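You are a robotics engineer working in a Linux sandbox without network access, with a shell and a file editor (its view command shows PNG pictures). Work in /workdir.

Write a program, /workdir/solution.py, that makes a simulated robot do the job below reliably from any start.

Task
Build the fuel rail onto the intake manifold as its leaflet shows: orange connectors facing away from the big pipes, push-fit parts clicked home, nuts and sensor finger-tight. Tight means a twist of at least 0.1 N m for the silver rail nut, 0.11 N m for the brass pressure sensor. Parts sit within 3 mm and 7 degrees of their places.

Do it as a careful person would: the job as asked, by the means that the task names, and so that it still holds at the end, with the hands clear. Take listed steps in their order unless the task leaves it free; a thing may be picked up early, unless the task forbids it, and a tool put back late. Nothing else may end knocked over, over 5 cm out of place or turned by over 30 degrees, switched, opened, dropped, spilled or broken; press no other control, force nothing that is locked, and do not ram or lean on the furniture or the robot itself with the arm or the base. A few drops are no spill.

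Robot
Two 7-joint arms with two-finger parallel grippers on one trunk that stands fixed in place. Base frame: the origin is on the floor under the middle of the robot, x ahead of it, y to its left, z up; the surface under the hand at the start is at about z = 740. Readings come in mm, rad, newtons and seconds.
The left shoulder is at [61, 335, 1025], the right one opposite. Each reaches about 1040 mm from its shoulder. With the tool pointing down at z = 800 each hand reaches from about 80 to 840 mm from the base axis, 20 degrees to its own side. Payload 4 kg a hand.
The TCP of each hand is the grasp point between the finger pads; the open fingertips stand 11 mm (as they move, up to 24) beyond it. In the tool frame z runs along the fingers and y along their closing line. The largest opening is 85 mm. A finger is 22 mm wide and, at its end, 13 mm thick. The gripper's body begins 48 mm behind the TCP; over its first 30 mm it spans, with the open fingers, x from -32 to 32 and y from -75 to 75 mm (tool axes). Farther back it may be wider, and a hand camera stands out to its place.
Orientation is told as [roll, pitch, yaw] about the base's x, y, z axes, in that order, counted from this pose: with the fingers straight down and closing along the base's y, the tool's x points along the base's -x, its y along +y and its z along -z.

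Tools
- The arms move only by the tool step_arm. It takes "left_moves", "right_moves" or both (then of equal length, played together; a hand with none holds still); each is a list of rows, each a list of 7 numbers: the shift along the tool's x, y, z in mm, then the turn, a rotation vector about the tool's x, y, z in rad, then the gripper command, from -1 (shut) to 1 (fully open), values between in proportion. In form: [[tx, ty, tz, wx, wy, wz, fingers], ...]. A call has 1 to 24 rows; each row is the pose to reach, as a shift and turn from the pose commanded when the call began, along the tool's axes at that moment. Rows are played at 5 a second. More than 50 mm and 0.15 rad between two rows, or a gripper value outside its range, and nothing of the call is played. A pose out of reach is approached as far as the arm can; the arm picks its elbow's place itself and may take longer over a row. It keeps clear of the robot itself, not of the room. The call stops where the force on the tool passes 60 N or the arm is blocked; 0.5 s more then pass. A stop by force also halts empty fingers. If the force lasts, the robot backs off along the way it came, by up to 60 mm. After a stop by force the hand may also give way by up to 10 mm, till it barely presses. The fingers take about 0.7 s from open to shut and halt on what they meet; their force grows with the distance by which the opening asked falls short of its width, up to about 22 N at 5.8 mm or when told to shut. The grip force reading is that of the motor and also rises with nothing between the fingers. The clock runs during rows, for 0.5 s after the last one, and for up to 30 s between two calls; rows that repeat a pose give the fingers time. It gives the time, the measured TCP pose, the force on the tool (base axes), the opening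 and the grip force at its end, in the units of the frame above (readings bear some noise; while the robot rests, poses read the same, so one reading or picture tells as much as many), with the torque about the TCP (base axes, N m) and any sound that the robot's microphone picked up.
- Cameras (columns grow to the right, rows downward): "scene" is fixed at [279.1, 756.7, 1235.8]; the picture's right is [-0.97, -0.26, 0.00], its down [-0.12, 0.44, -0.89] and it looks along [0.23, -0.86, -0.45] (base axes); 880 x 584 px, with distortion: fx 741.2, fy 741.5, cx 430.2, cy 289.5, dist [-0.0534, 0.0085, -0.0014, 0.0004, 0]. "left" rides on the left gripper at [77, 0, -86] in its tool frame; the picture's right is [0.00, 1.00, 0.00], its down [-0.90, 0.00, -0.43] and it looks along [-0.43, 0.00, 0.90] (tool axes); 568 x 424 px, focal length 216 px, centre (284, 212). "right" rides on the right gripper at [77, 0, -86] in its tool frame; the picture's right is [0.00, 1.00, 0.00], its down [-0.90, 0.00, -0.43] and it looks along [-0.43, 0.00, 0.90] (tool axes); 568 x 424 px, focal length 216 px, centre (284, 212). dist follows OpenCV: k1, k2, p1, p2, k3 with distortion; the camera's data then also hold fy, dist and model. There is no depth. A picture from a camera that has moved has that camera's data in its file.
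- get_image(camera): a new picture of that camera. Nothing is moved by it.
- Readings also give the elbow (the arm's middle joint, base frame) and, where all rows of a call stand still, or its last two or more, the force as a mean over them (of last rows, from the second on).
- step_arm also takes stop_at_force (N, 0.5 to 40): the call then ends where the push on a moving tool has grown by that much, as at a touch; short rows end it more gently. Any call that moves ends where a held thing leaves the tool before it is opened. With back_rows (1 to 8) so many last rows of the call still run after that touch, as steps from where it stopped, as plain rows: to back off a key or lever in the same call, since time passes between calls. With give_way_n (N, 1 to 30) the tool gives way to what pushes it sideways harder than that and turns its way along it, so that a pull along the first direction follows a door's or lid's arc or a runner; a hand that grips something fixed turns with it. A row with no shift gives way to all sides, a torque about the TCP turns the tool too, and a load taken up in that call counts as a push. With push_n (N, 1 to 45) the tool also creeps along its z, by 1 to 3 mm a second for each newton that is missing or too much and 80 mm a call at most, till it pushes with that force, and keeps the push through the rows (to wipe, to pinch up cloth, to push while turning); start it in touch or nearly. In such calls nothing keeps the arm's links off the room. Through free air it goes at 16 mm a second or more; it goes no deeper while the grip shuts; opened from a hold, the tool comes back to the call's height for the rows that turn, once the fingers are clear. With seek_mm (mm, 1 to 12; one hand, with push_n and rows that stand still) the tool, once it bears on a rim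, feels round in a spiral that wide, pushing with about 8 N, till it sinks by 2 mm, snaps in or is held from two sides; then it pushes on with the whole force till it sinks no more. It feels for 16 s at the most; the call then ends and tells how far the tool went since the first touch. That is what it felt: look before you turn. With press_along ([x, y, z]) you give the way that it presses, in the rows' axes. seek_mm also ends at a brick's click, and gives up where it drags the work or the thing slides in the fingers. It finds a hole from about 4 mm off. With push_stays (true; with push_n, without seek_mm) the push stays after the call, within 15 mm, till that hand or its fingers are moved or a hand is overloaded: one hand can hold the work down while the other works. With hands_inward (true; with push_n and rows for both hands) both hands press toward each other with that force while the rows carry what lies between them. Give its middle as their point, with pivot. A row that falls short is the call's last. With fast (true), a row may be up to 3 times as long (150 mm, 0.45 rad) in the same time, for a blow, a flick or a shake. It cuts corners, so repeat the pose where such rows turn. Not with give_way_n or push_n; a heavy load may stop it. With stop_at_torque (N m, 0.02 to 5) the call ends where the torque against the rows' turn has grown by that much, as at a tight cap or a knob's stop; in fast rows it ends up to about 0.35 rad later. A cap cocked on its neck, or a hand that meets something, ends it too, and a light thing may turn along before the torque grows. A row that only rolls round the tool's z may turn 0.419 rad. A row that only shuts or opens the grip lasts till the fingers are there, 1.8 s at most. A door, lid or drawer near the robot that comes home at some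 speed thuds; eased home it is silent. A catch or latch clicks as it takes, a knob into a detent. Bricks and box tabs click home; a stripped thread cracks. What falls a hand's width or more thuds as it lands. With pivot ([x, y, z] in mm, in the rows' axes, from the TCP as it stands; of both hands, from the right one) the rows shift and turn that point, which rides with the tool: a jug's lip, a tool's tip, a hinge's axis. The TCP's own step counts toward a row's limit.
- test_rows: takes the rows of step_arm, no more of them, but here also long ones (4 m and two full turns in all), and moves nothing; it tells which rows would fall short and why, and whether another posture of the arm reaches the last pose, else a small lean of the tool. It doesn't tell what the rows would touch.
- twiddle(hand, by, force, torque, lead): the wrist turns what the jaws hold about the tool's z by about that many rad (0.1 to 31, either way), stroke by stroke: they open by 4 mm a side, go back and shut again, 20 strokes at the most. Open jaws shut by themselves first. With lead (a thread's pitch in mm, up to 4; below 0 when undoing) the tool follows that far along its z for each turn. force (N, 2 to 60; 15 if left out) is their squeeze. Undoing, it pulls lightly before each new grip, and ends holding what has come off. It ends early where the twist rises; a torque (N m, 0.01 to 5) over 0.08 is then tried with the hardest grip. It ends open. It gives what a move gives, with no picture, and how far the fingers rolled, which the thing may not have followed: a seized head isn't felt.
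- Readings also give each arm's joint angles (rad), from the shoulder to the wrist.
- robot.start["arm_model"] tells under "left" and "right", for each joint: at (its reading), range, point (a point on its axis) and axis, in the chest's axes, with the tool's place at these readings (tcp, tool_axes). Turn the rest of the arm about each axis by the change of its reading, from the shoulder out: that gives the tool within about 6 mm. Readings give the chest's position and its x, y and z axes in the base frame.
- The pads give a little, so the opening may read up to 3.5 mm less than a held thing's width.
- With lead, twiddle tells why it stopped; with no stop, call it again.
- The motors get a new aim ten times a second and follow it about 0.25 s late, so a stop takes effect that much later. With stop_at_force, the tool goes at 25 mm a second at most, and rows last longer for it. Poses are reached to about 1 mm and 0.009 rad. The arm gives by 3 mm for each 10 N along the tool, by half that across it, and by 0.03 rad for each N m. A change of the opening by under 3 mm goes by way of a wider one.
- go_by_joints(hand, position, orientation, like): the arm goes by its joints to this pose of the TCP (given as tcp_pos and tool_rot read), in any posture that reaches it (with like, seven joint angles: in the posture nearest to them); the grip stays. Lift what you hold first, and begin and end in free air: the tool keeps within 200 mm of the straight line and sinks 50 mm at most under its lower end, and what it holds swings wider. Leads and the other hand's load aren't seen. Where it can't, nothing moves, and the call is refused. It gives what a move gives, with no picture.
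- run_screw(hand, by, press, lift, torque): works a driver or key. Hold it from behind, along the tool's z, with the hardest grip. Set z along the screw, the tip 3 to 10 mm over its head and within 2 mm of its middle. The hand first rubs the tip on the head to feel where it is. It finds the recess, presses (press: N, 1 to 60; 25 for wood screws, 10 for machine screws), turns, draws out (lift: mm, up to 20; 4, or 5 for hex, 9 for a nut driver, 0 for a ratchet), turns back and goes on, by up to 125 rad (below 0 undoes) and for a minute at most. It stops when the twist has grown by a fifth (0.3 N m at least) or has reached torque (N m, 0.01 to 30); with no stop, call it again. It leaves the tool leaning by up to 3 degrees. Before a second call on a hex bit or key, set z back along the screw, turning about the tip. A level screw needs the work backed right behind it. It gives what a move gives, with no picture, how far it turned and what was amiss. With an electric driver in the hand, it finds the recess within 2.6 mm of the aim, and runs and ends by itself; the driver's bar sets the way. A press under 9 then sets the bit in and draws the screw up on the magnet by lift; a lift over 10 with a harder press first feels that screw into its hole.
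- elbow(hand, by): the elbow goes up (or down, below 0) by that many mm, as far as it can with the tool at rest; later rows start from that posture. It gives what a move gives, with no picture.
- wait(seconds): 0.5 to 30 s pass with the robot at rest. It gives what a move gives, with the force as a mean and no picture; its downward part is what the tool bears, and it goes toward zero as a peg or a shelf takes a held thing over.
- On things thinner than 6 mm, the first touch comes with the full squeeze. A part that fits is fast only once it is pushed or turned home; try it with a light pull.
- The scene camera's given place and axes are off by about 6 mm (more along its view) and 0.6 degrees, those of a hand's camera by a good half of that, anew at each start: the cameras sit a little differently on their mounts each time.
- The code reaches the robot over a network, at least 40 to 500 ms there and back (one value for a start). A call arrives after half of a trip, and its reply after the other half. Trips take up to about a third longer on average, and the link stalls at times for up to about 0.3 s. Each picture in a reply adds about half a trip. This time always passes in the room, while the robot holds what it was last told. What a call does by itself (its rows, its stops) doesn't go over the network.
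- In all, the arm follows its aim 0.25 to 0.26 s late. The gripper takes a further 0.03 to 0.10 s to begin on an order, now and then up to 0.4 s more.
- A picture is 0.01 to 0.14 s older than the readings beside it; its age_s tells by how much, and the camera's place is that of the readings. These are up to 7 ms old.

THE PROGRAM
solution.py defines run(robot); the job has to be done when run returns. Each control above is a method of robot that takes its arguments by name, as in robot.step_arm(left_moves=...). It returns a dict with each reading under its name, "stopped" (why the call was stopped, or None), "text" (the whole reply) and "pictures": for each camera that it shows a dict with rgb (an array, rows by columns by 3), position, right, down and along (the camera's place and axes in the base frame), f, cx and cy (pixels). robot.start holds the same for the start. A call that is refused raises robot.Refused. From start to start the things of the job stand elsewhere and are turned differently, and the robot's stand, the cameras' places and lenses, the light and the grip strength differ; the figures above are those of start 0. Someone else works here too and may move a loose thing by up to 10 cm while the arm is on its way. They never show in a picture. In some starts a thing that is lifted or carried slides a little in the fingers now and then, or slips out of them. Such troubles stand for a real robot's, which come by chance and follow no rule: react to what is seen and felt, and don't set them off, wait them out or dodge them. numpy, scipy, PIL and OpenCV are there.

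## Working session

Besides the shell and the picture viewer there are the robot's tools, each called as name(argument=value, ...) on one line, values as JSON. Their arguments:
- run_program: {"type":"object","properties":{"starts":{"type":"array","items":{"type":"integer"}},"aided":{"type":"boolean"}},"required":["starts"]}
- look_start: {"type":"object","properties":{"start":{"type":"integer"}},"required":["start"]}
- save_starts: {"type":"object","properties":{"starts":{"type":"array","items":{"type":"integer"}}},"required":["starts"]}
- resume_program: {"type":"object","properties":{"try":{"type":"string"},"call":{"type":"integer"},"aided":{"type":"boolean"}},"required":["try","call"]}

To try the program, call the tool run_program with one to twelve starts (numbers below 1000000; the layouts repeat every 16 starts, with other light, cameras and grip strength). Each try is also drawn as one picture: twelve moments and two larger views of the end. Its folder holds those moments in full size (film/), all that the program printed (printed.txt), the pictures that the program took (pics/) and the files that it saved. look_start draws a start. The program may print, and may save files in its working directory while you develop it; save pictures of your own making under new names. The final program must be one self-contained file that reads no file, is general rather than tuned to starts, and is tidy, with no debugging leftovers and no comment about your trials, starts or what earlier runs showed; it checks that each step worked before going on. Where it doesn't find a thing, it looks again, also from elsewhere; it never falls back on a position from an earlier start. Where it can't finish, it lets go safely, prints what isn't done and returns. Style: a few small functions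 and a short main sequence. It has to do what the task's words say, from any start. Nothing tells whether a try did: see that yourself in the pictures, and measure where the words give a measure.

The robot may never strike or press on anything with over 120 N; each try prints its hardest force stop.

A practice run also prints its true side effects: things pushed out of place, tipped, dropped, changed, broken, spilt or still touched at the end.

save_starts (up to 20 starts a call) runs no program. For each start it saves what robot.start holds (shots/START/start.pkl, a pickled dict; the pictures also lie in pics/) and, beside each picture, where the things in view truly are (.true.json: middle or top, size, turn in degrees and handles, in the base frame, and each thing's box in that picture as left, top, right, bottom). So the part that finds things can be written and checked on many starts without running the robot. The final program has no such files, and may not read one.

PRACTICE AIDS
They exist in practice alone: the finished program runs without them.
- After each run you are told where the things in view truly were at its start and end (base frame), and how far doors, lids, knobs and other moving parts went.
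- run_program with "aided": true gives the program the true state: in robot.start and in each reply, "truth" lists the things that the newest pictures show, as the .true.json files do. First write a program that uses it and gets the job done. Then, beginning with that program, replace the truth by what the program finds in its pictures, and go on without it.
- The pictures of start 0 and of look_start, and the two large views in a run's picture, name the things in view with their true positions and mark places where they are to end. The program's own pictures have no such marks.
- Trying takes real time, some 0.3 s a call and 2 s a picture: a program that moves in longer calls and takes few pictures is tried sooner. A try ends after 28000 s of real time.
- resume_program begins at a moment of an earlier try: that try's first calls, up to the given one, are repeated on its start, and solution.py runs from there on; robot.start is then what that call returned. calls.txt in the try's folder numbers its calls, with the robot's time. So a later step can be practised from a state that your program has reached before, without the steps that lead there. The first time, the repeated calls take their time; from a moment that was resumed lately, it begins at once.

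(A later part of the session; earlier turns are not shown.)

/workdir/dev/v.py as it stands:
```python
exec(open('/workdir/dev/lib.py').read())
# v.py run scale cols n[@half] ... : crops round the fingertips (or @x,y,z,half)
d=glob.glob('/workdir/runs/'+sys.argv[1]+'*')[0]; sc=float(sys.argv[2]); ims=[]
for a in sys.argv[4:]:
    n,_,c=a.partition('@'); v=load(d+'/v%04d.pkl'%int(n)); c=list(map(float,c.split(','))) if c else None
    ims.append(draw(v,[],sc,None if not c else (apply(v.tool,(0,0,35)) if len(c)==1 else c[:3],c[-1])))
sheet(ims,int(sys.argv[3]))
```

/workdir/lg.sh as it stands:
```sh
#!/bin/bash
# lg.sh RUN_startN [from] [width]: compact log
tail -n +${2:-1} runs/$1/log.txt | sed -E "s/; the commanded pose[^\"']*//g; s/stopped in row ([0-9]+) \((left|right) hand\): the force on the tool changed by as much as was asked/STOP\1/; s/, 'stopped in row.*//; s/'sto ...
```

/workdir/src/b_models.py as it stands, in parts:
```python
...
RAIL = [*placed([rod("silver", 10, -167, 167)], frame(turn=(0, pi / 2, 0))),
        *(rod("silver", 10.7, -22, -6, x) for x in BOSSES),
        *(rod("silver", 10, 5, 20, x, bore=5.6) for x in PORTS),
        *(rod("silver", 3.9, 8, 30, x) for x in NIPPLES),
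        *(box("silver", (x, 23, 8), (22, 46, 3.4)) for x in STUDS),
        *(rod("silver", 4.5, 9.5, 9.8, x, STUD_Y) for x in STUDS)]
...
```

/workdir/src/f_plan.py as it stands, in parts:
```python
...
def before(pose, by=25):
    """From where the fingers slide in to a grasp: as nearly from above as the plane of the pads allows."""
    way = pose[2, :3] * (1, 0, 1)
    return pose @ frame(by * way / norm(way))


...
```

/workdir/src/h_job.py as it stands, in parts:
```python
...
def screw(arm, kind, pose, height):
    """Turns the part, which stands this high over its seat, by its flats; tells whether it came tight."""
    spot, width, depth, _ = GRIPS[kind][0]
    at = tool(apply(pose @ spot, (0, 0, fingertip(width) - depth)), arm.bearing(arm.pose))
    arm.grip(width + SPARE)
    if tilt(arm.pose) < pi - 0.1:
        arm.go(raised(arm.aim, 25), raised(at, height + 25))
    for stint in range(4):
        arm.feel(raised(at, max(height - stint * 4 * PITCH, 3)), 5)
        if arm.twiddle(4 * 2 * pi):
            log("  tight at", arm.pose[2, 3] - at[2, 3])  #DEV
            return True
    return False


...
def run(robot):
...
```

run_program(starts=[16,17,18,36,22,29,30,31])

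```text
start 16: the simulator could not run this start; take another

start 17: the simulator could not run this start; take another

start 18: the program ran to its end; ended at 2381 s after 744 calls; force stops 0; side effects: none; picture: runs/021_start18/film.png
truly, at the start (base frame, mm): intake manifold middle [487.0, -1.0, 803.0], turned -90.0 degrees; fuel rail middle [618.0, 31.0, 766.0], turned 99.0 degrees; injector grommet middle [275.0, 194.0, 747.0], turned -7.0 degrees; injector grommet middle [286.0, 77.0, 747.0], turned -175.0 degrees; injector grommet middle [295.0, 118.0, 747.0], turned 153.0 degrees; injector grommet middle [263.0, 264.0, 747.0], turned -78.0 degrees; rail spacer middle [335.0, 136.0, 760.0], turned 66.0 degrees; rail spacer middle [282.0, -198.0, 760.0], turned -95.0 degrees; brass pressure sensor middle [374.0, -165.0, 760.0], turned 127.0 degrees; red pulse damper middle [272.0, 135.0, 757.0], turned 47.0 degrees; fuel injector middle [346.0, 239.0, 748.0], turned 37.0 degrees; fuel injector middle [426.0, 254.0, 754.0], turned -16.0 degrees; fuel injector middle [445.0, 221.0, 748.0], turned 177.0 degrees; fuel injector middle [315.0, -36.0, 748.0], turned 22.0 degrees; silver rail nut middle [324.0, -168.0, 745.0], turned 17.0 degrees; yellow dust cap middle [441.0, -248.0, 749.0], turned -28.0 degrees
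truly, at the end (base frame, mm): intake manifold middle [486.0, -1.0, 803.0], turned -90.0 degrees; fuel rail middle [478.0, 0.0, 845.0], turned -90.0 degrees; injector grommet middle [460.0, -49.0, 768.0], turned -87.0 degrees; injector grommet middle [461.0, 144.0, 768.0], turned 110.0 degrees; injector grommet middle [460.0, -144.0, 768.0], turned 32.0 degrees; injector grommet middle [461.0, 48.0, 768.0], turned -143.0 degrees; rail spacer middle [493.0, -97.0, 825.0], turned 28.0 degrees; rail spacer middle [495.0, 95.0, 825.0], turned -62.0 degrees; brass pressure sensor middle [460.0, -35.0, 872.0], turned 136.0 degrees; red pulse damper middle [461.0, 40.0, 868.0], turned 30.0 degrees; fuel injector middle [452.0, -145.0, 792.0], turned -91.0 degrees; fuel injector middle [453.0, 47.0, 792.0], turned -90.0 degrees; fuel injector middle [453.0, -49.0, 792.0], turned -90.0 degrees; fuel injector middle [454.0, 144.0, 792.0], turned -93.0 degrees; silver rail nut middle [494.0, -97.0, 855.0], turned 1.0 degrees; yellow dust cap middle [459.0, -152.0, 865.0], turned -4.0 degrees
Stopped: there is no way to move the cap. Not fitted: cap

start 36: the program ran to its end; ended at 2077 s after 719 calls; force stops 0; side effects: none; picture: runs/021_start36/film.png
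truly, at the start (base frame, mm): intake manifold middle [594.0, 84.0, 803.0], turned -91.0 degrees; fuel rail middle [696.0, 128.0, 766.0], turned 89.0 degrees; injector grommet middle [381.0, 223.0, 747.0], turned -32.0 degrees; injector grommet middle [470.0, 329.0, 747.0], turned 147.0 degrees; injector grommet middle [431.0, 3.0, 747.0], turned 109.0 degrees; injector grommet middle [398.0, 179.0, 747.0], turned -178.0 degrees; rail spacer middle [391.0, 48.0, 760.0], turned -134.0 degrees; rail spacer middle [498.0, -84.0, 760.0], turned -124.0 degrees; brass pressure sensor middle [379.0, 4.0, 760.0], turned 58.0 degrees; red pulse damper middle [404.0, -99.0, 756.0], turned 110.0 degrees; fuel injector middle [432.0, 122.0, 748.0], turned -113.0 degrees; fuel injector middle [668.0, 357.0, 748.0], turned 2.0 degrees; fuel injector middle [570.0, 341.0, 748.0], turned -88.0 degrees; fuel injector middle [438.0, 233.0, 751.0], turned -32.0 degrees; silver rail nut middle [451.0, -88.0, 745.0], turned 25.0 degrees; yellow dust cap middle [442.0, 197.0, 747.0], turned 163.0 degrees
truly, at the end (base frame, mm): intake manifold middle [594.0, 84.0, 803.0], turned -92.0 degrees; fuel rail middle [586.0, 84.0, 845.0], turned -91.0 degrees; injector grommet middle [564.0, -58.0, 768.0], turned -66.0 degrees; injector grommet middle [570.0, 133.0, 768.0], turned -161.0 degrees; injector grommet middle [567.0, 37.0, 768.0], turned 121.0 degrees; injector grommet middle [572.0, 229.0, 768.0], turned -167.0 degrees; rail spacer middle [604.0, 180.0, 825.0], turned -130.0 degrees; rail spacer middle [599.0, -12.0, 825.0], turned -125.0 degrees; brass pressure sensor middle [567.0, 50.0, 872.0], turned 63.0 degrees; red pulse damper middle [569.0, 125.0, 868.0], turned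 178.0 degrees; fuel injector middle [559.0, 37.0, 792.0], turned -90.0 degrees; fuel injector middle [564.0, 229.0, 792.0], turned -92.0 degrees; fuel injector middle [562.0, 133.0, 792.0], turned -91.0 degrees; fuel injector middle [557.0, -59.0, 792.0], turned -91.0 degrees; yellow dust cap middle [564.0, -67.0, 865.0], turned 118.0 degrees; silver rail nut middle [599.0, -12.0, 855.0], turned -143.0 degrees

start 22: the program ran to its end; ended at 1737 s after 702 calls; force stops 0; side effects: none; picture: runs/021_start22/film.png
truly, at the start (base frame, mm): intake manifold middle [529.0, 57.0, 803.0], turned 83.0 degrees; fuel rail middle [643.0, 53.0, 778.0], turned -90.0 degrees; injector grommet middle [600.0, 279.0, 747.0], turned 150.0 degrees; injector grommet middle [322.0, 59.0, 747.0], turned -39.0 degrees; injector grommet middle [388.0, 62.0, 747.0], turned 77.0 degrees; injector grommet middle [492.0, -195.0, 747.0], turned -127.0 degrees; rail spacer middle [352.0, -134.0, 760.0], turned 139.0 degrees; rail spacer middle [335.0, -64.0, 760.0], turned -71.0 degrees; brass pressure sensor middle [400.0, -130.0, 760.0], turned 151.0 degrees; red pulse damper middle [325.0, 99.0, 756.0], turned -46.0 degrees; fuel injector middle [351.0, 275.0, 748.0], turned 68.0 degrees; fuel injector middle [366.0, 324.0, 748.0], turned 97.0 degrees; fuel injector middle [315.0, 137.0, 748.0], turned -101.0 degrees; fuel injector middle [382.0, 135.0, 748.0], turned 53.0 degrees; silver rail nut middle [366.0, 0.0, 745.0], turned 98.0 degrees; yellow dust cap middle [708.0, -23.0, 749.0], turned 15.0 degrees
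truly, at the end (base frame, mm): intake manifold middle [529.0, 56.0, 803.0], turned 83.0 degrees; fuel rail middle [537.0, 55.0, 845.0], turned 83.0 degrees; injector grommet middle [573.0, 196.0, 768.0], turned 146.0 degrees; injector grommet middle [549.0, 5.0, 768.0], turned 50.0 degrees; injector grommet middle [538.0, -90.0, 768.0], turned -153.0 degrees; rail spacer middle [510.0, -38.0, 825.0], turned 157.0 degrees; rail spacer middle [533.0, 152.0, 825.0], turned -28.0 degrees; brass pressure sensor middle [400.0, -130.0, 760.0], turned 151.0 degrees; red pulse damper middle [325.0, 99.0, 756.0], turned -46.0 degrees; fuel injector middle [580.0, 195.0, 792.0], turned 82.0 degrees; fuel injector middle [568.0, 100.0, 792.0], turned 83.0 degrees; fuel injector middle [545.0, -91.0, 792.0], turned 81.0 degrees; fuel injector middle [557.0, 5.0, 792.0], turned 84.0 degrees; silver rail nut middle [366.0, 0.0, 745.0], turned 98.0 degrees; yellow dust cap middle [708.0, -23.0, 749.0], turned 15.0 degrees; silver rail nut middle [394.0, 159.0, 745.0], turned 87.0 degrees
Stopped: the rail is not home. Not fitted: rail, nut, nut, damper, sensor, cap, cap

start 29: the program ran to its end; ended at 1779 s after 654 calls; force stops 0; side effects: none; picture: runs/021_start29/film.png
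truly, at the start (base frame, mm): intake manifold middle [529.0, 112.0, 803.0], turned -91.0 degrees; fuel rail middle [643.0, 103.0, 778.0], turned -90.0 degrees; injector grommet middle [414.0, 348.0, 747.0], turned 49.0 degrees; injector grommet middle [393.0, 296.0, 747.0], turned -7.0 degrees; injector grommet middle [402.0, -71.0, 747.0], turned -160.0 degrees; injector grommet middle [339.0, -118.0, 747.0], turned 158.0 degrees; rail spacer middle [323.0, 364.0, 760.0], turned 88.0 degrees; rail spacer middle [353.0, -70.0, 760.0], turned -40.0 degrees; brass pressure sensor middle [635.0, -115.0, 751.0], turned 143.0 degrees; red pulse damper middle [322.0, 206.0, 757.0], turned 17.0 degrees; fuel injector middle [494.0, 346.0, 748.0], turned 77.0 degrees; fuel injector middle [336.0, 28.0, 748.0], turned -110.0 degrees; fuel injector middle [387.0, 140.0, 748.0], turned 148.0 degrees; fuel injector middle [305.0, 135.0, 748.0], turned 94.0 degrees; silver rail nut middle [426.0, -114.0, 745.0], turned 27.0 degrees; yellow dust cap middle [596.0, -61.0, 747.0], turned 19.0 degrees
truly, at the end (base frame, mm): intake manifold middle [529.0, 112.0, 803.0], turned -91.0 degrees; fuel rail middle [521.0, 111.0, 845.0], turned -91.0 degrees; injector grommet middle [504.0, 256.0, 768.0], turned 16.0 degrees; injector grommet middle [503.0, 64.0, 768.0], turned -29.0 degrees; injector grommet middle [501.0, -31.0, 768.0], turned -95.0 degrees; injector grommet middle [504.0, 160.0, 768.0], turned -128.0 degrees; rail spacer middle [538.0, 208.0, 825.0], turned 121.0 degrees; brass pressure sensor middle [502.0, 76.0, 872.0], turned 152.0 degrees; red pulse damper middle [503.0, 151.0, 868.0], turned -41.0 degrees; fuel injector middle [495.0, 64.0, 792.0], turned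 -90.0 degrees; fuel injector middle [497.0, 256.0, 792.0], turned -92.0 degrees; fuel injector middle [494.0, -32.0, 792.0], turned -90.0 degrees; fuel injector middle [496.0, 160.0, 792.0], turned -89.0 degrees; silver rail nut middle [538.0, 208.0, 855.0], turned 55.0 degrees; yellow dust cap middle [505.0, 263.0, 865.0], turned 162.0 degrees; yellow dust cap middle [501.0, -41.0, 865.0], turned -126.0 degrees

start 30: the simulator could not run this start; take another

start 31: the simulator could not run this start; take another
```

```bash
cd /workdir; cp -r src src_v4; ls -d runs/021*; for s in 16 17 30 31; do ls runs/021_start$s 2>/dev/null | wc -l; tail -2 runs/021_start$s/log.txt 2>/dev/null | cut -c1-150; done; free -m; dmesg 2>/dev/null | tail -5; for s in 18 36 22 29; do echo == $s; grep -n "TROUBLE\|ASIDE\|CALIB" runs/021_start$s/log.txt | cut -c1-150; done; du -sh runs; df -h . | tail -1
```

```text
runs/021_start16
runs/021_start17
runs/021_start18
runs/021_start22
runs/021_start29
runs/021_start30
runs/021_start31
runs/021_start36
175
  #604 r 1109.6 [356.5 -215.8 905.5] h-0.00  w 85.2 F [0.4, -0.3, -0.4] Mz 0.01 
  #605 look r
151
  manifold [-0.0, 0.15, 0.05] -0.241 0.718
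CHECK injector 1 [-0.1 -0.4 0.1] tilt 0.2 yaw 2.1 0.628 snap
161
   nut [429.3 -286.8 739.6] tilt 0.0 yaw -39.3
  #572 l 1088.0 [511.6 -40.3 897.5] h-1.61  w 85.1 F [0.5, 0.7, -0.6] Mz -0.01 
132
  #461 r 1062.0 [354.8 -215.2 904.1] h0.00  w 84.9 F [-0.5, 1.2, -0.1] Mz 0.04 
  #462 look r
               total        used        free      shared  buff/cache   available
Mem:            3987         373        3003          13         845        3613
Swap:              0           0           0
== 18
19:CALIBRATED [-1.46, 1.99, 1.47] [384.6 -0.0 739.8] tilt 0.0 yaw -0.0 1.0
32:CALIBRATED [0.89, -1.62, -1.6] [385.0 -0.2 739.9] tilt 0.0 yaw 0.0 1.0
425:TROUBLE the left hand did not get through: stopped in row 1 (left hand): the held thing left the tool; the commanded pose is now the measured one
794:TROUBLE the fingers met something beside the cap
830:TROUBLE there is no way to move the cap
874:TROUBLE the fingers met something beside the cap
909:TROUBLE there is no way to move the cap
953:TROUBLE the fingers met something beside the cap
987:TROUBLE there is no way to move the cap
== 36
19:CALIBRATED [2.21, -0.16, -4.74] [484.9 99.8 739.4] tilt 0.0 yaw -0.0 1.0
33:CALIBRATED [2.18, 0.87, 6.94] [485.4 99.8 739.0] tilt 0.0 yaw -0.1 0.996
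452:TROUBLE the injector is not home
710:TROUBLE no nut is in sight
== 22
19:CALIBRATED [1.9, -1.59, -2.14] [435.3 49.8 740.3] tilt 0.0 yaw 0.1 1.0
32:CALIBRATED [-2.41, 0.37, -0.53] [434.7 49.4 739.4] tilt 0.0 yaw 0.0 0.988
577:TROUBLE the rail is not home
662:TROUBLE the rail is not home
746:TROUBLE the rail is not home
830:TROUBLE the rail is not home
914:TROUBLE the rail is not home
998:TROUBLE the rail is not home
== 29
19:CALIBRATED [-2.38, -2.22, -1.1] [434.9 99.9 740.2] tilt 0.0 yaw 0.1 0.998
32:CALIBRATED [-0.29, -2.56, 0.36] [435.2 100.2 738.8] tilt 0.0 yaw 0.1 0.998
555:TROUBLE the rail is not home
3.2G	runs
/dev/vda        252G  4.7G   77G   6% /
```

View /workdir/runs/021_start29/film.png

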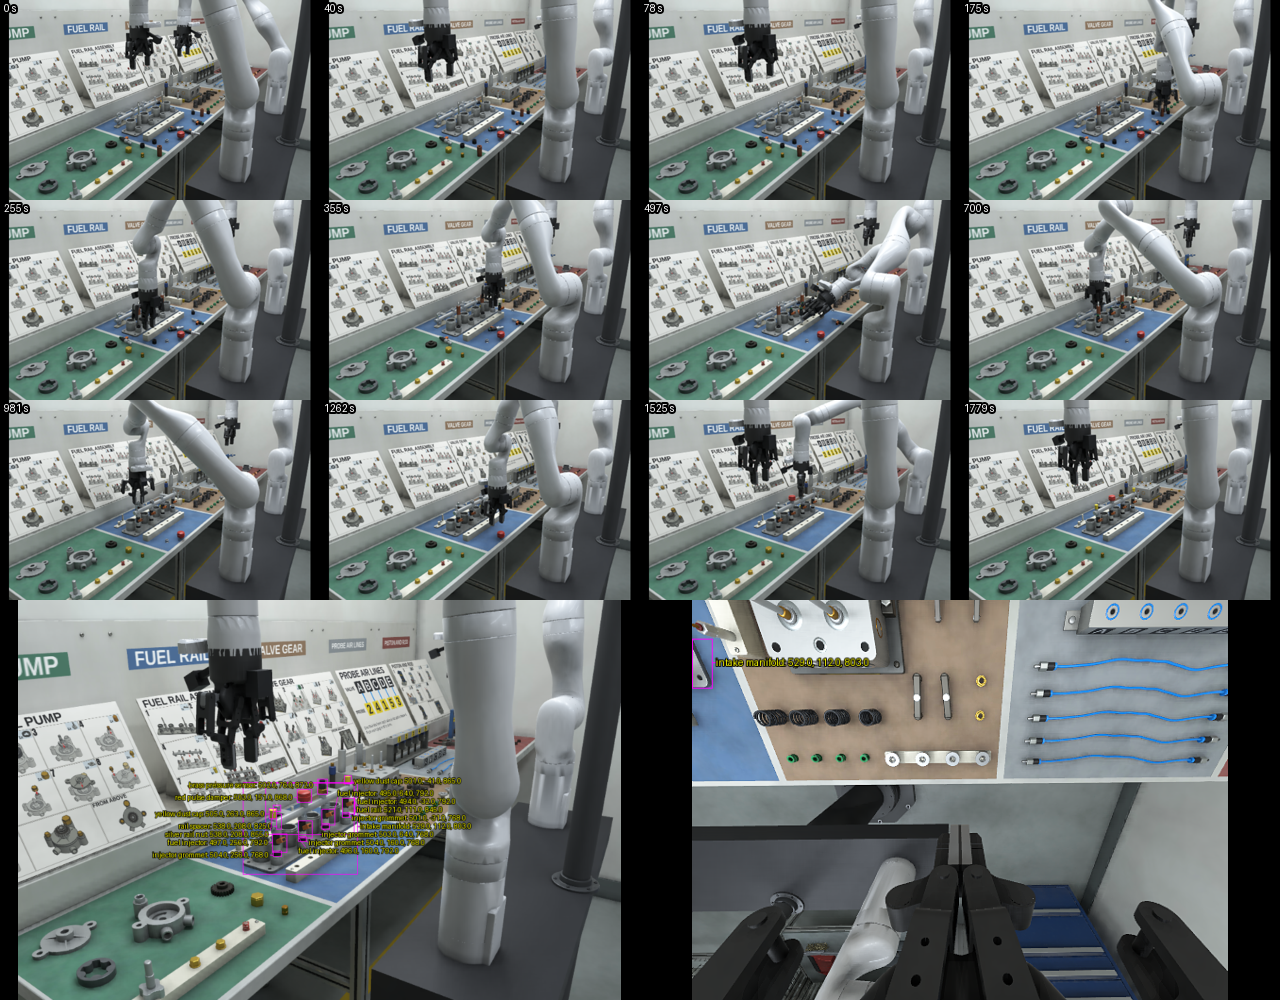

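```bash
cd /workdir
ls -l --time-style=full-iso runs/021_start*/log.txt | awk '{print $7,$9}'; for s in 16 17 30 31; do echo == $s; grep -n "TROUBLE\|ASIDE" runs/021_start$s/log.txt | cut -c1-150; ls runs/021_start$s | grep -v "^v0" | tr '\n' ' '; done; echo; ./lg.sh 021_start22 | sed -n '535,578p' | cut -c1-200
```

```text
14:10:33.478582254 runs/021_start16/log.txt
14:10:33.856851276 runs/021_start17/log.txt
14:55:35.236944377 runs/021_start18/log.txt
14:35:37.764903107 runs/021_start22/log.txt
14:45:11.264922872 runs/021_start29/log.txt
14:18:24.844867508 runs/021_start30/log.txt
14:10:27.840510534 runs/021_start31/log.txt
14:51:10.864935265 runs/021_start36/log.txt
== 16
337:TROUBLE the injector is not home
506:TROUBLE the right hand did not get through: stopped in row 17 (right hand): the held thing left the tool; the commanded pose is now the measured o
736:TROUBLE the rail is not home
821:TROUBLE the rail is not home
joints.txt log.txt pics printed.txt solution.py == 17
103:ASIDE injector
181:TROUBLE no grommet lies where one was seen
249:TROUBLE no grommet lies where one was seen
457:TROUBLE no injector lies where one was seen
joints.txt log.txt pics printed.txt solution.py == 30
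101:ASIDE nut
594:TROUBLE the rail is not home
678:TROUBLE the rail is not home
761:TROUBLE the rail is not home
joints.txt log.txt pics printed.txt solution.py == 31
166:ASIDE injector
557:TROUBLE the fingers met something beside the rail
604:TROUBLE there is no way to move the rail
joints.txt log.txt pics printed.txt solution.py 
 manifold [-0.02,0.05,-0.07] -0.127 0.806
CHECK injector 1 [-0.2 -0.0 0.4] tilt 0.0 yaw -2.3 0.392 snap
 #390 l 871.4 [684.1 53.4 876.2] h-1.57 w 24.7 Mz 0.03 
 #391 look l
 #392 l 874.3 [565.5 52.1 831.8] h-1.57 w 24.7 
 #393 look l
 #394 l 876.5 [624.4 22.3 835.6] h-1.57 w 24.7 
 #395 look l
EXAMINE rail [625.1 52.1 772.6] tilt 0.1 yaw -90.0 -> [624.7 52.5 773.7] tilt 0.5 yaw -89.9 0.714
TAKE rail left 20 lean 0.116 0.337 T 0 [554.2 53.9 839.0] tilt 0.2 yaw 83.2
 #396 l 879.5 [624.2 22.7 836.4] h-1.57 w 27.7 Mz -0.04 
 #397 l 880.9 [623.5 55.7 832.3] h-1.57 w 27.7 
 #398 l 883.3 [624.3 53.6 795.2] h-1.57 w 27.7 Mz 0.05 
 #399 l 885.1 [624.7 54.6 787.1] h-1.57 w 27.7 Mz 0.03 
 #400 l 886.4 [624.9 54.4 787.8] h-1.57 w 19.1 
 #401 l 888.7 [625.6 54.2 817.5] h-1.57 w 19.1 F [-0.6,-0.3,-4.6] 
 #402 l 894.8 [572.2 53.7 929.0] h0.69 w 19.1 F [0.2,0.7,-3.7] 
 #403 l 897.8 [553.9 51.8 881.9] h1.45 w 19.1 F [-0.9,-0.5,-3.7] 
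 #404 look l
 inhand [-0.08,0.22,0.02] [0.61,-0.1,0.08] 0.66
 manifold [-0.42,-0.3,-0.01] -2.531 0.76
 #405 l 900.0 [554.0 51.5 876.5] h1.45 w 19.1 F [0.0,-0.6,-3.8] 
 #406 l 904.6 [554.0 50.9 854.8] h1.45 w 19.1 F [0.0,-0.8,-2.1] {"STOP17's line,as far along as the tool got"}
 peck [0,0] 1.691 [0.03,-0.74]
 #407 l 906.5 [554.0 51.4 854.6] h1.45 w 19.1 {"STOP5's line,as far along as the tool got"}
 push 1.491
 #408 l 908.7 [553.8 52.0 854.3] h1.45 w 19.1 F [0.1,0.4,-2.8] {"STOP5's line,as far along as the tool got"}
 push 1.191
 #409 l 910.1 [554.0 51.9 854.6] h1.45 w 27.8 
 #410 l 912.4 [553.1 51.1 889.7] h1.45 w 27.8 
 #411 l 914.3 [553.1 51.2 889.3] h1.45 w 0.1 
 #412 l 915.6 [554.3 52.7 902.9] h1.45 w 0.1 
 #413 l 921.1 [554.7 52.8 873.4] h1.45 w 0.1 {"STOP23's line,as far along as the tool got"}
 press 0.608 
 #414 l 924.2 [554.7 53.2 873.3] h1.45 w 0.1 {"STOP11's line,as far along as the tool got"}
 press 0.508 
 #415 l 927.3 [555.5 53.4 872.9] h1.45 w 0.1 F [-6.7,4.9,31.9] Mz -0.04 
 press 0.108 
 #416 l 928.4 [553.4 53.8 881.8] h1.46 l0.02,-0.00 w 0.1 
 #417 look l
 manifold [0.28,-0.15,-0.13] 0.571 0.77
CHECK rail 1 [-0.0 -1.0 0.4] tilt 0.3 yaw 0.3 0.689 
TROUBLE the rail is not home
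 #418 l 930.6 [553.2 54.1 881.8] h1.46 l0.02,-0.00 w 8.1 Mz -0.03 
```

```bash
cd /workdir && for s in 18 36 29 30 16; do echo == $s; ./lg.sh 021_start$s | sed -n '/TAKE rail/,/TAKE nut/p' | grep -B1 "peck\|push\|press\|CHECK\|heard" | grep -v "^--\|manifold" | head -32 | sed -E "s/'s line,as far along as the tool got//; s/h-?[0-9.]+ //" | cut -c1-130; done
```

```text
== 18
 #432 r 985.2 [467.5 0.3 853.1] l0.52,-0.01 w 19.0 F [0.6,0.6,-2.1] Mz 0.04 {"STOP16"}
 peck [0,0] 1.151 [-0.55,0.09]
 #433 r 987.0 [467.7 0.5 853.0] l0.52,-0.01 w 19.0 F [0.5,0.1,-2.1] Mz -0.03 {"STOP5"}
 push 1.051
 #434 r 989.2 [467.9 0.7 853.0] l0.52,-0.01 w 19.0 F [-1.2,-2.9,-3.1] {"STOP5",'heard': 'pop'}
 push 1.051
 #435 r 990.5 [468.6 1.9 852.9] l0.52,-0.00 w 28.2 Mz -0.03 {'heard': 'pop'}
 #438 r 997.9 [460.1 -0.8 901.6] w 0.1 
 #439 r 1003.2 [460.7 -1.1 873.4] w 0.1 {"STOP22",'heard': 'snap'}
 press 0.929 poppopsnap
CHECK rail 1 [-0.7 0.2 0.1] tilt 0.1 yaw -0.1 0.579 poppopsnap
== 36
 #478 l 995.7 [571.3 86.9 862.2] l0.19,-0.04 w 18.8 F [-0.6,0.4,-3.3] {"STOP13"}
 peck [0,0] 7.107 [-0.31,0.66]
 #479 l 998.2 [571.2 86.3 856.9] l0.18,-0.04 w 18.8 F [0.1,1.0,-2.3] {"STOP9",'heard': 'pop,pop'}
 push 1.807
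 #480 l 1000.2 [570.9 86.1 856.9] l0.19,-0.04 w 18.8 Mz -0.03 {"STOP6",'heard': 'pop,snap'}
 push 1.807
CHECK rail 1 [0.4 0.2 1.0] tilt 0.7 yaw 0.3 0.518 pop,poppop,snap
== 29
 #383 l 708.3 [504.3 111.6 875.5] l0.02,0.01 w 19.1 F [-0.8,0.0,-3.7] Mz 0.04 {"STOP3"}
 peck [0,0] 21.89 [1.7,-1.03]
 #386 l 711.5 [502.0 113.2 871.8] l0.01,0.01 w 19.1 F [1.1,0.2,-4.3] {"STOP6"}
 peck [0,0] 18.19 [-0.57,0.59]
 #389 l 716.7 [503.1 113.6 855.3] w 19.1 Mz -0.05 {"STOP15"}
 peck [0.56,0.7] 1.69 [0.53,1.12]
 #390 l 718.3 [502.7 113.3 855.2] l0.02,0.00 w 19.1 F [0.6,0.1,-2.8] {"STOP5"}
 push 1.59
 #391 l 720.1 [502.7 113.6 855.0] l0.02,0.01 w 19.1 F [-0.8,-0.6,-2.0] {"STOP6",'heard': 'pop'}
 push 1.39
 #396 l 730.5 [502.7 112.8 873.0] w 0.0 F [-0.6,0.1,2.1] {"STOP21"}
 press 0.664 pop
 #397 l 733.0 [502.6 111.9 873.3] w 0.0 {"STOP9"}
 press 0.964 pop
 #398 l 735.7 [503.0 111.7 872.9] w 0.0 F [-10.0,5.9,35.6] 
 press 0.564 pop
CHECK rail 1 [-0.5 0.1 0.3] tilt 0.5 yaw -0.0 0.582 pop
 #440 l 805.0 [501.4 115.5 853.7] w 28.3 
 #441 l 806.0 [502.3 115.0 854.0] w 19.2 Mz -0.08 {'heard': 'pop'}
 #442 l 808.0 [502.3 116.7 885.2] w 19.2 F [0.4,-0.4,-2.6] {'heard': 'pop,pop'}
 #446 l 814.4 [502.2 115.1 862.4] l0.03,-0.00 w 19.2 F [1.5,0.1,-3.8] Mz 0.11 {"STOP12"}
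 peck [0,0] 9.217 [-0.6,0.52]
 #447 l 817.2 [502.3 114.1 853.5] l0.02,0.00 w 19.2 F [0.0,-0.2,-2.2] Mz 0.12 {"STOP11"}
 push 0.317
 #448 l 818.7 [503.4 113.6 853.8] l0.03,0.00 w 19.2 F [-2.3,-0.4,9.0] Mz 0.03 {'heard': 'snap,snap'}
 push 0.617
CHECK rail 1 [0.7 0.2 0.5] tilt 0.3 yaw -0.0 0.656 snap,snap
== 30
 #421 r 807.2 [451.0 -37.7 854.2] w 19.3 F [-0.4,0.4,-3.0] {"STOP17"}
 peck [0,0] 1.284 [0.32,0.91]
 #422 r 808.7 [450.8 -38.1 854.2] l0.01,-0.02 w 19.3 F [-0.3,-0.5,-2.4] {"STOP5"}
 push 1.284
 #423 r 810.6 [450.7 -38.2 854.2] l0.01,-0.02 w 19.3 F [-0.7,0.2,-3.3] {"STOP5"}
 push 1.284
 #428 r 821.7 [451.7 -38.9 873.6] w 0.1 {"STOP21"}
 press 1.13 
 #429 r 824.2 [451.6 -39.1 873.6] w 0.1 F [0.4,-0.7,2.1] {"STOP10"}
 press 1.13 
 #430 r 827.3 [450.8 -39.5 873.1] w 0.1 F [-0.7,-0.4,2.3] {"STOP11"}
 press 0.63 
CHECK rail 1 [-1.2 -0.5 0.2] tilt 0.7 yaw 0.0 0.616 
 #477 l 906.1 [450.9 -38.2 854.0] w 19.3 Mz -0.04 
 peck [0,0] 1.331 [0.1,-0.16]
 #478 l 907.6 [450.9 -38.0 854.0] w 19.3 F [-0.3,-0.2,-2.5] {"STOP4"}
 push 1.331
 #479 l 909.3 [451.0 -37.9 853.9] w 19.3 Mz -0.03 {"STOP5"}
 push 1.231
 #480 l 910.4 [451.0 -37.9 854.1] w 28.6 {'heard': 'pop'}
 #484 l 920.4 [451.4 -40.0 873.3] w 0.0 {"STOP22"}
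 press 0.729 pop
 #485 l 923.0 [451.6 -40.4 873.5] w 0.0 F [-0.9,1.9,2.2] Mz -0.05 {"STOP10"}
 press 0.929 pop
 #486 l 925.8 [451.7 -40.6 873.1] w 0.0 F [-7.1,7.6,35.3] Mz -0.03 
 press 0.529 pop
CHECK rail 1 [0.2 0.2 0.6] tilt 0.3 yaw 0.3 0.575 pop
 #532 r 1007.4 [451.2 -38.3 854.8] w 19.1 F [0.0,0.4,-3.1] {"STOP17"}
 peck [0,0] 0.926 [0.49,-0.38]
 #533 r 1009.0 [451.6 -38.3 854.8] l0.02,-0.01 w 19.1 Mz -0.03 {"STOP5"}
 push 0.926
 #534 r 1010.8 [451.2 -38.3 854.6] l0.01,-0.02 w 19.1 F [-0.3,-0.7,-2.3] {"STOP5"}
== 16
 #509 r 959.3 [525.1 2.3 854.3] l0.02,-0.00 w 19.2 F [0.4,0.1,-2.8] {"STOP17"}
 peck [0,0] 1.85 [0.59,0.93]
 #510 r 961.1 [524.4 1.8 853.6] l0.02,-0.01 w 19.2 F [0.0,-0.4,-2.4] Mz -0.05 {"STOP6",'heard': 'pop'}
 push 1.15
 #511 r 963.0 [525.3 1.4 853.8] l0.03,-0.01 w 19.2 Mz -0.04 {"STOP5"}
 push 1.35
 #516 r 974.0 [524.5 -0.9 873.0] w 0.0 {"STOP21"}
 press 0.887 pop
 #517 r 976.7 [523.9 -1.4 873.4] w 0.0 Mz 0.04 {"STOP11"}
 press 1.287 pop
 #518 r 979.5 [524.9 -0.5 873.0] w 0.0 F [-7.2,-9.8,34.4] 
 press 0.887 pop
CHECK rail 1 [-0.8 -0.2 0.5] tilt 0.3 yaw -0.5 0.68 pop
 #565 l 1056.1 [525.1 2.1 853.5] l0.03,0.00 w 19.3 F [0.4,-0.4,-2.2] Mz -0.09 {"STOP16"}
 peck [0,0] 2.318 [0.69,-0.37]
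 #566 l 1058.0 [525.0 2.6 852.2] l0.03,0.01 w 19.3 Mz 0.04 {"STOP6"}
 push 1.018
 #567 l 1059.5 [525.2 2.4 851.9] l0.03,0.01 w 19.3 F [-2.6,3.0,7.3] Mz -0.06 
 push 0.718
 #573 l 1071.7 [524.4 -0.2 873.5] w 0.2 {"STOP22"}
 press 1.38 
 #574 l 1074.5 [524.0 0.1 873.5] w 0.2 F [-0.3,0.7,3.5] {"STOP11"}
 press 1.38 
 #575 l 1077.3 [524.7 -0.7 873.1] w 0.2 F [-7.1,7.2,35.0] 
 press 0.98 
CHECK rail 1 [0.5 -0.1 0.6] tilt 0.2 yaw 0.4 0.613 
```

```bash
cd /workdir && for s in 22 30 16 18 36 29; do echo == $s; ./lg.sh 021_start$s 1 400 | sed -n '/TAKE rail/,$p' | grep "heard\|TAKE\|TROUBLE\|tight at" | sed -E "s/.*TAKE ([a-z]+).*/[\1]/; s/TROUBLE.*/T!/; s/ #([0-9]+) .*'heard': '([a-z,]*)'.*/\1:\2/; s/ tight at/tight/" | tr '\n' ' '; echo; done; ls pics | head -50
```

```text
== 22
[rail] T! [rail] T! [rail] T! [rail] T! [rail] T! [rail] 688:pop 695:pop T! 
== 30
[rail] T! [rail] 480:pop T! [rail] T! 
== 16
[rail] 510:pop T! [rail] T! 
== 18
[rail] 434:pop 435:pop 439:snap [nut] tight 1.876 [nut] tight 1.518 [damper] 515:snap [sensor] tight 2.408 [cap] 561:snap [cap] T! T! [cap] T! T! [cap] T! T! 
== 36
[rail] 479:pop,pop 480:pop,snap [nut] tight 3.555 T! [nut] tight 1.74 [damper] [damper] 606:snap [sensor] tight 0.33 [cap] 651:snap [cap] [cap] 713:snap 
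== 29
[rail] 391:pop T! [rail] 441:pop 442:pop,pop 448:snap,snap [nut] tight 2.855 [nut] tight 1.87 [damper] 523:snap [sensor] [sensor] tight 1.723 [cap] 594:snap [cap] [cap] 649:snap 
leaf.png
mosaicA.png
mosaicB.png
s.png
sc0.png
sc1.png
sc2.png
sc3.png
v.png
w.png
```

View /workdir/pics/leaf.png

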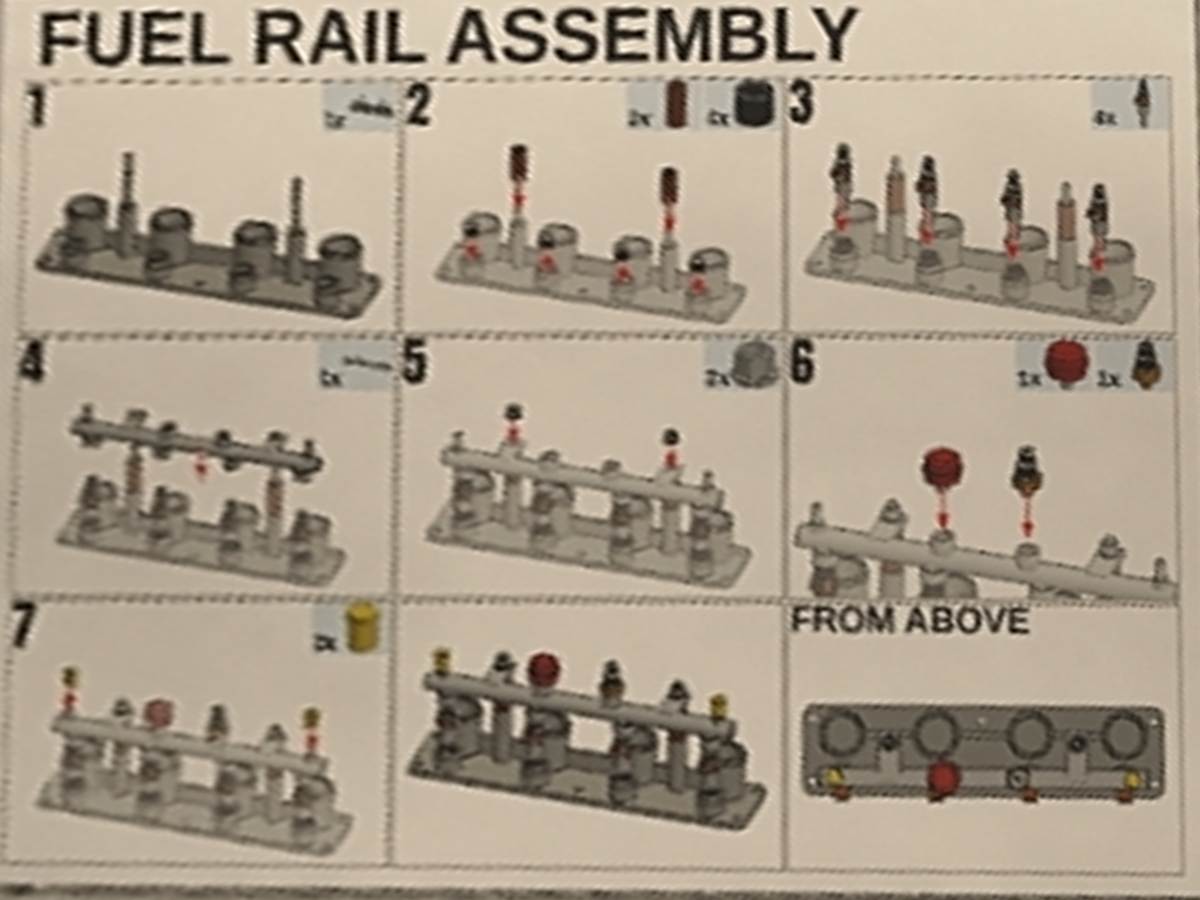

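```bash
cd /workdir
/usr/bin/time -v python3 dev/p2.py 0 2>&1 | grep -i "maximum res" ; python3 - <<'E'
import resource,subprocess,sys
subprocess.run([sys.executable,'dev/p2.py','0'],stdout=subprocess.DEVNULL)
print(resource.getrusage(resource.RUSAGE_CHILDREN).ru_maxrss/1024,'MB')
E
grep -h "CHECK \(nut\|damper\|sensor\|cap\|rail\)" runs/021_start{18,29,36}/log.txt | sort | cut -c1-80
```

```text
546.11328125 MB
CHECK cap 1 [-0.0 -0.1 -0.1] tilt 0.6 yaw 0.1 0.442 snap
CHECK cap 1 [-0.0 -0.1 0.9] tilt 1.0 yaw -0.1 0.636 snap
CHECK cap 1 [-0.0 -0.4 1.6] tilt 0.9 yaw 0.0 0.638 snap
CHECK cap 1 [-0.1 0.0 1.9] tilt 1.5 yaw -0.2 0.432 snap
CHECK cap 1 [0.1 0.3 0.7] tilt 0.9 yaw 0.2 0.748 snap
CHECK damper 1 [-0.1 0.2 1.3] tilt 0.3 yaw 0.0 0.652 snap
CHECK damper 1 [-0.3 0.1 0.1] tilt 1.3 yaw 0.2 0.457 snap
CHECK damper 1 [0.1 -0.2 1.4] tilt 0.9 yaw -0.1 0.507 snap
CHECK nut 1 [-0.1 -0.1 -0.3] tilt 0.2 yaw 0.0 0.421 
CHECK nut 1 [-0.2 -0.1 -0.9] tilt 0.4 yaw -0.0 0.383 
CHECK nut 1 [-0.3 -0.1 1.3] tilt 0.6 yaw -0.1 0.441 
CHECK nut 1 [0.1 -0.1 -0.5] tilt 0.3 yaw 0.0 0.395 
CHECK nut 1 [0.2 -0.0 -0.4] tilt 0.8 yaw -0.1 0.444 
CHECK nut 1 [0.2 0.2 0.4] tilt 0.1 yaw 0.0 0.388 
CHECK rail 1 [-0.5 0.1 0.3] tilt 0.5 yaw -0.0 0.582 pop
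CHECK rail 1 [-0.7 0.2 0.1] tilt 0.1 yaw -0.1 0.579 poppopsnap
CHECK rail 1 [0.4 0.2 1.0] tilt 0.7 yaw 0.3 0.518 pop, poppop, snap
CHECK rail 1 [0.7 0.2 0.5] tilt 0.3 yaw -0.0 0.656 snap, snap
CHECK sensor 1 [-0.4 0.4 0.9] tilt 0.5 yaw 0.1 0.69 
CHECK sensor 1 [-0.5 -0.4 -0.4] tilt 1.3 yaw 0.1 0.553 
CHECK sensor 1 [-0.6 0.6 -0.9] tilt 1.7 yaw 0.0 0.42 
```

```bash
cd /workdir && f(){ ./lg.sh 021_start$1 | sed -n "$2p" | sed -E "s/'s line,as far along as the tool got//" | cut -c1-150; echo; }; f 18 783,797; f 18 414,425; f 16 496,506; f 16 316,337;  f 36 433,452
```

```text
 #568 look l
 #569 l 1788.2 [407.6 45.6 849.9] h3.14 w 23.3 
 #570 look l
 #571 l 1792.5 [377.3 -11.2 819.5] h3.14 w 23.3 
 #572 look l
EXAMINE cap [409.1 -12.7 739.8] tilt 0.0 yaw 31.9 -> [408.7 -12.6 739.8] tilt 0.0 yaw 37.1 0.629
TAKE cap left 16 lean 5.806 5.729 T 0.2 [461.5 151.8 852.0] tilt 0.2 yaw 179.6
 #573 l 1801.3 [377.4 -11.2 819.8] h3.14 w 23.3 
 #574 l 1804.1 [411.5 -13.0 818.5] h3.14 l-0.10,0.00 w 23.3 
 #575 l 1807.2 [412.3 -12.4 794.3] h-3.14 l-0.10,0.00 w 23.3 {"STOP7"}
 #576 l 1809.3 [412.4 -12.9 794.1] h-3.14 l-0.10,0.01 w 23.3 {"STOP2"}
TROUBLE the fingers met something beside the cap
 #577 l 1811.3 [411.8 -13.9 794.4] h-3.14 l-0.11,0.01 w 31.2 
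 #578 l 1814.5 [408.4 -13.1 829.2] h-3.14 l-0.10,0.00 w 31.2 Mz -0.04 
 #579 l 1816.7 [408.9 -13.4 838.3] h-3.14 l-0.10,0.00 w 31.2 

 #295 l 661.4 [371.5 221.5 818.6] h-0.93 w 0.0 
 #296 look l
EXAMINE injector [329.5 274.0 747.3] tilt 88.9 yaw 13.5 -> [329.9 273.8 747.3] tilt 89.1 yaw 12.9 0.608
TAKE injector left 17 lean 29.094 60.0 T 0 [384.9 177.6 756.9] tilt 0.0 yaw 60.0
 #297 l 664.7 [371.2 221.4 818.7] h-0.93 w 24.8 
 #298 l 667.0 [350.0 245.9 812.4] h-0.93 l0.30,-0.40 w 24.8 
 #299 l 669.7 [350.8 246.4 774.8] h-0.93 l0.30,-0.41 w 24.8 
 #300 l 671.4 [349.7 246.1 767.9] h-0.93 l0.30,-0.40 w 24.8 
 #301 l 672.9 [349.7 246.2 768.2] h-0.94 l0.30,-0.41 w 16.9 F [-1.2,-0.1,3.0] 
 #302 l 675.2 [350.3 245.9 796.6] h-0.94 l0.30,-0.41 w 0.0 
 #303 l 676.9 [350.3 245.9 796.8] h-0.94 l0.30,-0.41 w 0.0 Mz 0.03 {'stopped in row 1 (left hand): the held thing left the tool'}
TROUBLE the left hand did not get through: stopped in row 1 (left hand): the held thing left the tool

 #349 r 669.9 [352.4 122.5 819.4] h1.54 w 25.7 
 #350 look r
EXAMINE injector [351.2 54.5 747.3] tilt 89.4 yaw 164.4 -> [351.5 54.4 747.8] tilt 89.3 yaw 141.8 0.654
TAKE injector right 17 lean 29.281 60.0 T 0 [435.1 177.6 756.8] tilt 0.0 yaw 90.1
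 #351 r 672.9 [351.8 88.1 812.7] h1.54 l0.02,0.51 w 25.7 
 #352 r 675.3 [352.1 88.3 776.2] h1.54 l0.02,0.51 w 25.7 
 #353 r 676.9 [352.6 88.8 767.7] h1.54 l0.02,0.51 w 25.7 
 #354 r 677.9 [352.5 88.9 767.8] h1.54 l0.02,0.51 w 17.0 
 #355 r 679.8 [352.0 88.2 797.1] h1.54 l0.02,0.51 w 17.0 Mz -0.03 
 #356 r 684.2 [436.7 157.0 823.0] h1.55 l-0.01,-0.11 w 0.0 {'stopped in row 17 (right hand): the held thing left the tool'}
TROUBLE the right hand did not get through: stopped in row 17 (right hand): the held thing left the tool

 #224 look l
 inhand [-0.21,-0.02,0.29] [0.02,-1.25,0.08] 0.48
 manifold [0.15,-0.47,0.01] 0.966 0.759
 #225 l 428.6 [525.1 -47.6 846.6] h-3.13 l0.03,-0.00 w 16.8 
 #226 l 432.8 [524.2 -48.1 824.3] h-3.13 l0.03,-0.00 w 16.8 {"STOP17"}
 peck [0,0] 1.277 [-0.03,-0.43]
 #227 l 434.1 [524.2 -47.4 823.3] h-3.13 l0.02,0.00 w 16.8 F [0.8,-0.7,-2.6] {"STOP4",'heard': 'snap'}
 push 0.277
 #228 l 435.1 [524.3 -47.5 823.4] h-3.13 l0.02,0.00 w 25.6 Mz -0.04 
 #229 l 437.2 [525.3 -47.1 859.4] h-3.13 l0.02,0.00 w 25.6 
 #230 look l
 manifold [-0.21,0.43,0.21] -0.728 0.74
CHECK injector 1 [-0.1 -0.0 -0.4] tilt 0.3 yaw -6.3 0.331 snap
 #231 l 443.7 [565.5 -6.0 852.7] h-0.77 w 25.6 
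 #232 look l
 #233 l 446.1 [480.8 -90.3 853.4] h-0.77 w 25.6 
 #234 look l
 #235 l 448.2 [545.8 -68.4 879.1] h-0.77 w 25.6 
 #236 look l
 manifold [-0.02,-0.09,0.13] 0.991 0.761
CHECK injector 3 [-0.4 -0.5 0.5] tilt 0.3 yaw -5.9 0.568 snap
TROUBLE the injector is not home

 #311 l 601.2 [567.5 37.4 846.1] h3.12 l0.03,-0.00 w 16.8 
 #312 l 605.4 [567.1 36.5 822.7] h3.12 l0.02,-0.00 w 16.8 
 peck [0,0] 0.569 [0.02,-0.23]
 #313 l 606.7 [567.6 37.1 821.7] h3.12 l0.02,-0.00 w 16.8 {"STOP3",'heard': 'snap'}
 push -0.431
 #314 l 607.9 [566.9 36.0 821.6] h3.12 l0.02,-0.00 w 24.6 Mz 0.05 
 #315 l 610.3 [569.4 36.4 857.0] h3.12 l0.02,0.00 w 24.6 
 #316 look l
 manifold [-0.03,-0.38,-0.03] -0.171 0.657
CHECK injector 1 [0.3 0.4 -0.1] tilt 0.6 yaw 7.9 0.417 snap
 #317 l 617.3 [538.0 66.8 867.3] h-0.38 w 24.6 
 #318 l 620.5 [525.4 79.5 852.8] h0.76 w 24.6 
 #319 look l
 #320 l 623.1 [607.3 -10.1 898.7] h0.76 w 24.6 
 #321 look l
 #322 l 626.0 [585.8 56.6 851.8] h0.76 w 24.6 Mz -0.03 
 #323 look l
 manifold [-0.45,0.5,-0.08] -2.344 0.702
CHECK injector 3 [0.5 -0.6 0.4] tilt 0.6 yaw 8.3 0.521 snap
TROUBLE the injector is not home
```

```bash
cd /workdir && ./lg.sh 021_start18 | grep -B5 "TROUBLE the fingers" | sed -E "s/'s line,as far along as the tool got//" | cut -c1-130;  ./lg.sh 021_start31 | grep -B7 "TROUBLE the fingers" | sed -E "s/'s line,as far along as the tool got//" | cut -c1-130; ls runs/021_start18/film; grep -n "#57[56]" runs/021_start18/log.txt | cut -c1-140; python3 dev/v.py 021_start18 1.4 2 568 572
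```

```text
TAKE cap left 16 lean 5.806 5.729 T 0.2 [461.5 151.8 852.0] tilt 0.2 yaw 179.6
 #573 l 1801.3 [377.4 -11.2 819.8] h3.14 w 23.3 
 #574 l 1804.1 [411.5 -13.0 818.5] h3.14 l-0.10,0.00 w 23.3 
 #575 l 1807.2 [412.3 -12.4 794.3] h-3.14 l-0.10,0.00 w 23.3 {"STOP7"}
 #576 l 1809.3 [412.4 -12.9 794.1] h-3.14 l-0.10,0.01 w 23.3 {"STOP2"}
TROUBLE the fingers met something beside the cap
--
TAKE cap left 16 lean 5.001 5.024 T 0.2 [461.3 151.5 852.6] tilt 0.1 yaw -0.4
 #641 l 2033.8 [380.9 -13.3 818.6] h-3.12 w 24.5 
 #642 l 2036.7 [412.1 -12.0 821.7] h-3.12 l-0.09,-0.00 w 24.5 
 #643 l 2040.1 [413.8 -12.5 795.0] h-3.12 l-0.09,-0.00 w 24.5 {"STOP9"}
 #644 l 2042.3 [412.9 -11.7 794.9] h-3.12 l-0.09,-0.00 w 24.5 {"STOP3"}
TROUBLE the fingers met something beside the cap
--
TAKE cap left 16 lean 4.185 4.204 T 0.2 [461.3 151.4 852.5] tilt 0.1 yaw -120.4
 #708 l 2260.2 [380.5 -12.9 820.4] h-3.12 w 23.5 
 #709 l 2263.4 [412.5 -12.4 821.2] h3.13 l-0.07,0.00 w 23.5 
 #710 l 2266.2 [412.5 -12.2 805.7] h3.13 l-0.07,0.00 w 23.5 Mz -0.04 {"STOP6"}
 #711 l 2268.5 [413.2 -13.2 805.4] h3.13 l-0.08,0.00 w 23.5 Mz -0.03 {"STOP3"}
TROUBLE the fingers met something beside the cap
 #402 r 941.3 [671.4 -31.1 844.0] h2.31 w 27.9 
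 #403 look r
EXAMINE rail [691.5 -53.8 760.7] tilt 0.4 yaw 91.5 -> [691.7 -52.6 760.8] tilt 0.6 yaw 91.9 0.772
TAKE rail right 20 lean 30.0 29.577 T 0.4 [520.4 -28.9 838.3] tilt 0.2 yaw -87.5
 #404 r 947.2 [672.9 -49.1 813.6] h1.60 l-0.52,-0.02 w 27.9 
 #405 r 949.6 [680.4 -48.7 779.8] h1.60 l-0.52,-0.02 w 27.9 
 #406 r 951.8 [683.4 -48.8 775.5] h1.61 l-0.52,-0.02 w 27.9 Mz -0.04 {"STOP5"}
TROUBLE the fingers met something beside the rail
00_0s.png
01_62s.png
02_101s.png
03_206s.png
04_328s.png
05_521s.png
06_720s.png
07_1003s.png
08_1335s.png
09_1692s.png
10_2012s.png
11_2381s.png
792:  #575 l 1807.2 [412.3 -12.4 794.3] h-3.14 l-0.10,0.00 w 23.3 F [-0.3, -0.7, 0.3] Mz -0.02 {'stopped': "stopped in row 7 (left hand): th
793:  #576 l 1809.3 [412.4 -12.9 794.1] h-3.14 l-0.10,0.01 w 23.3 F [-0.5, 0.4, 0.2] Mz 0.01 {'stopped': "stopped in row 2 (left hand): the 
```

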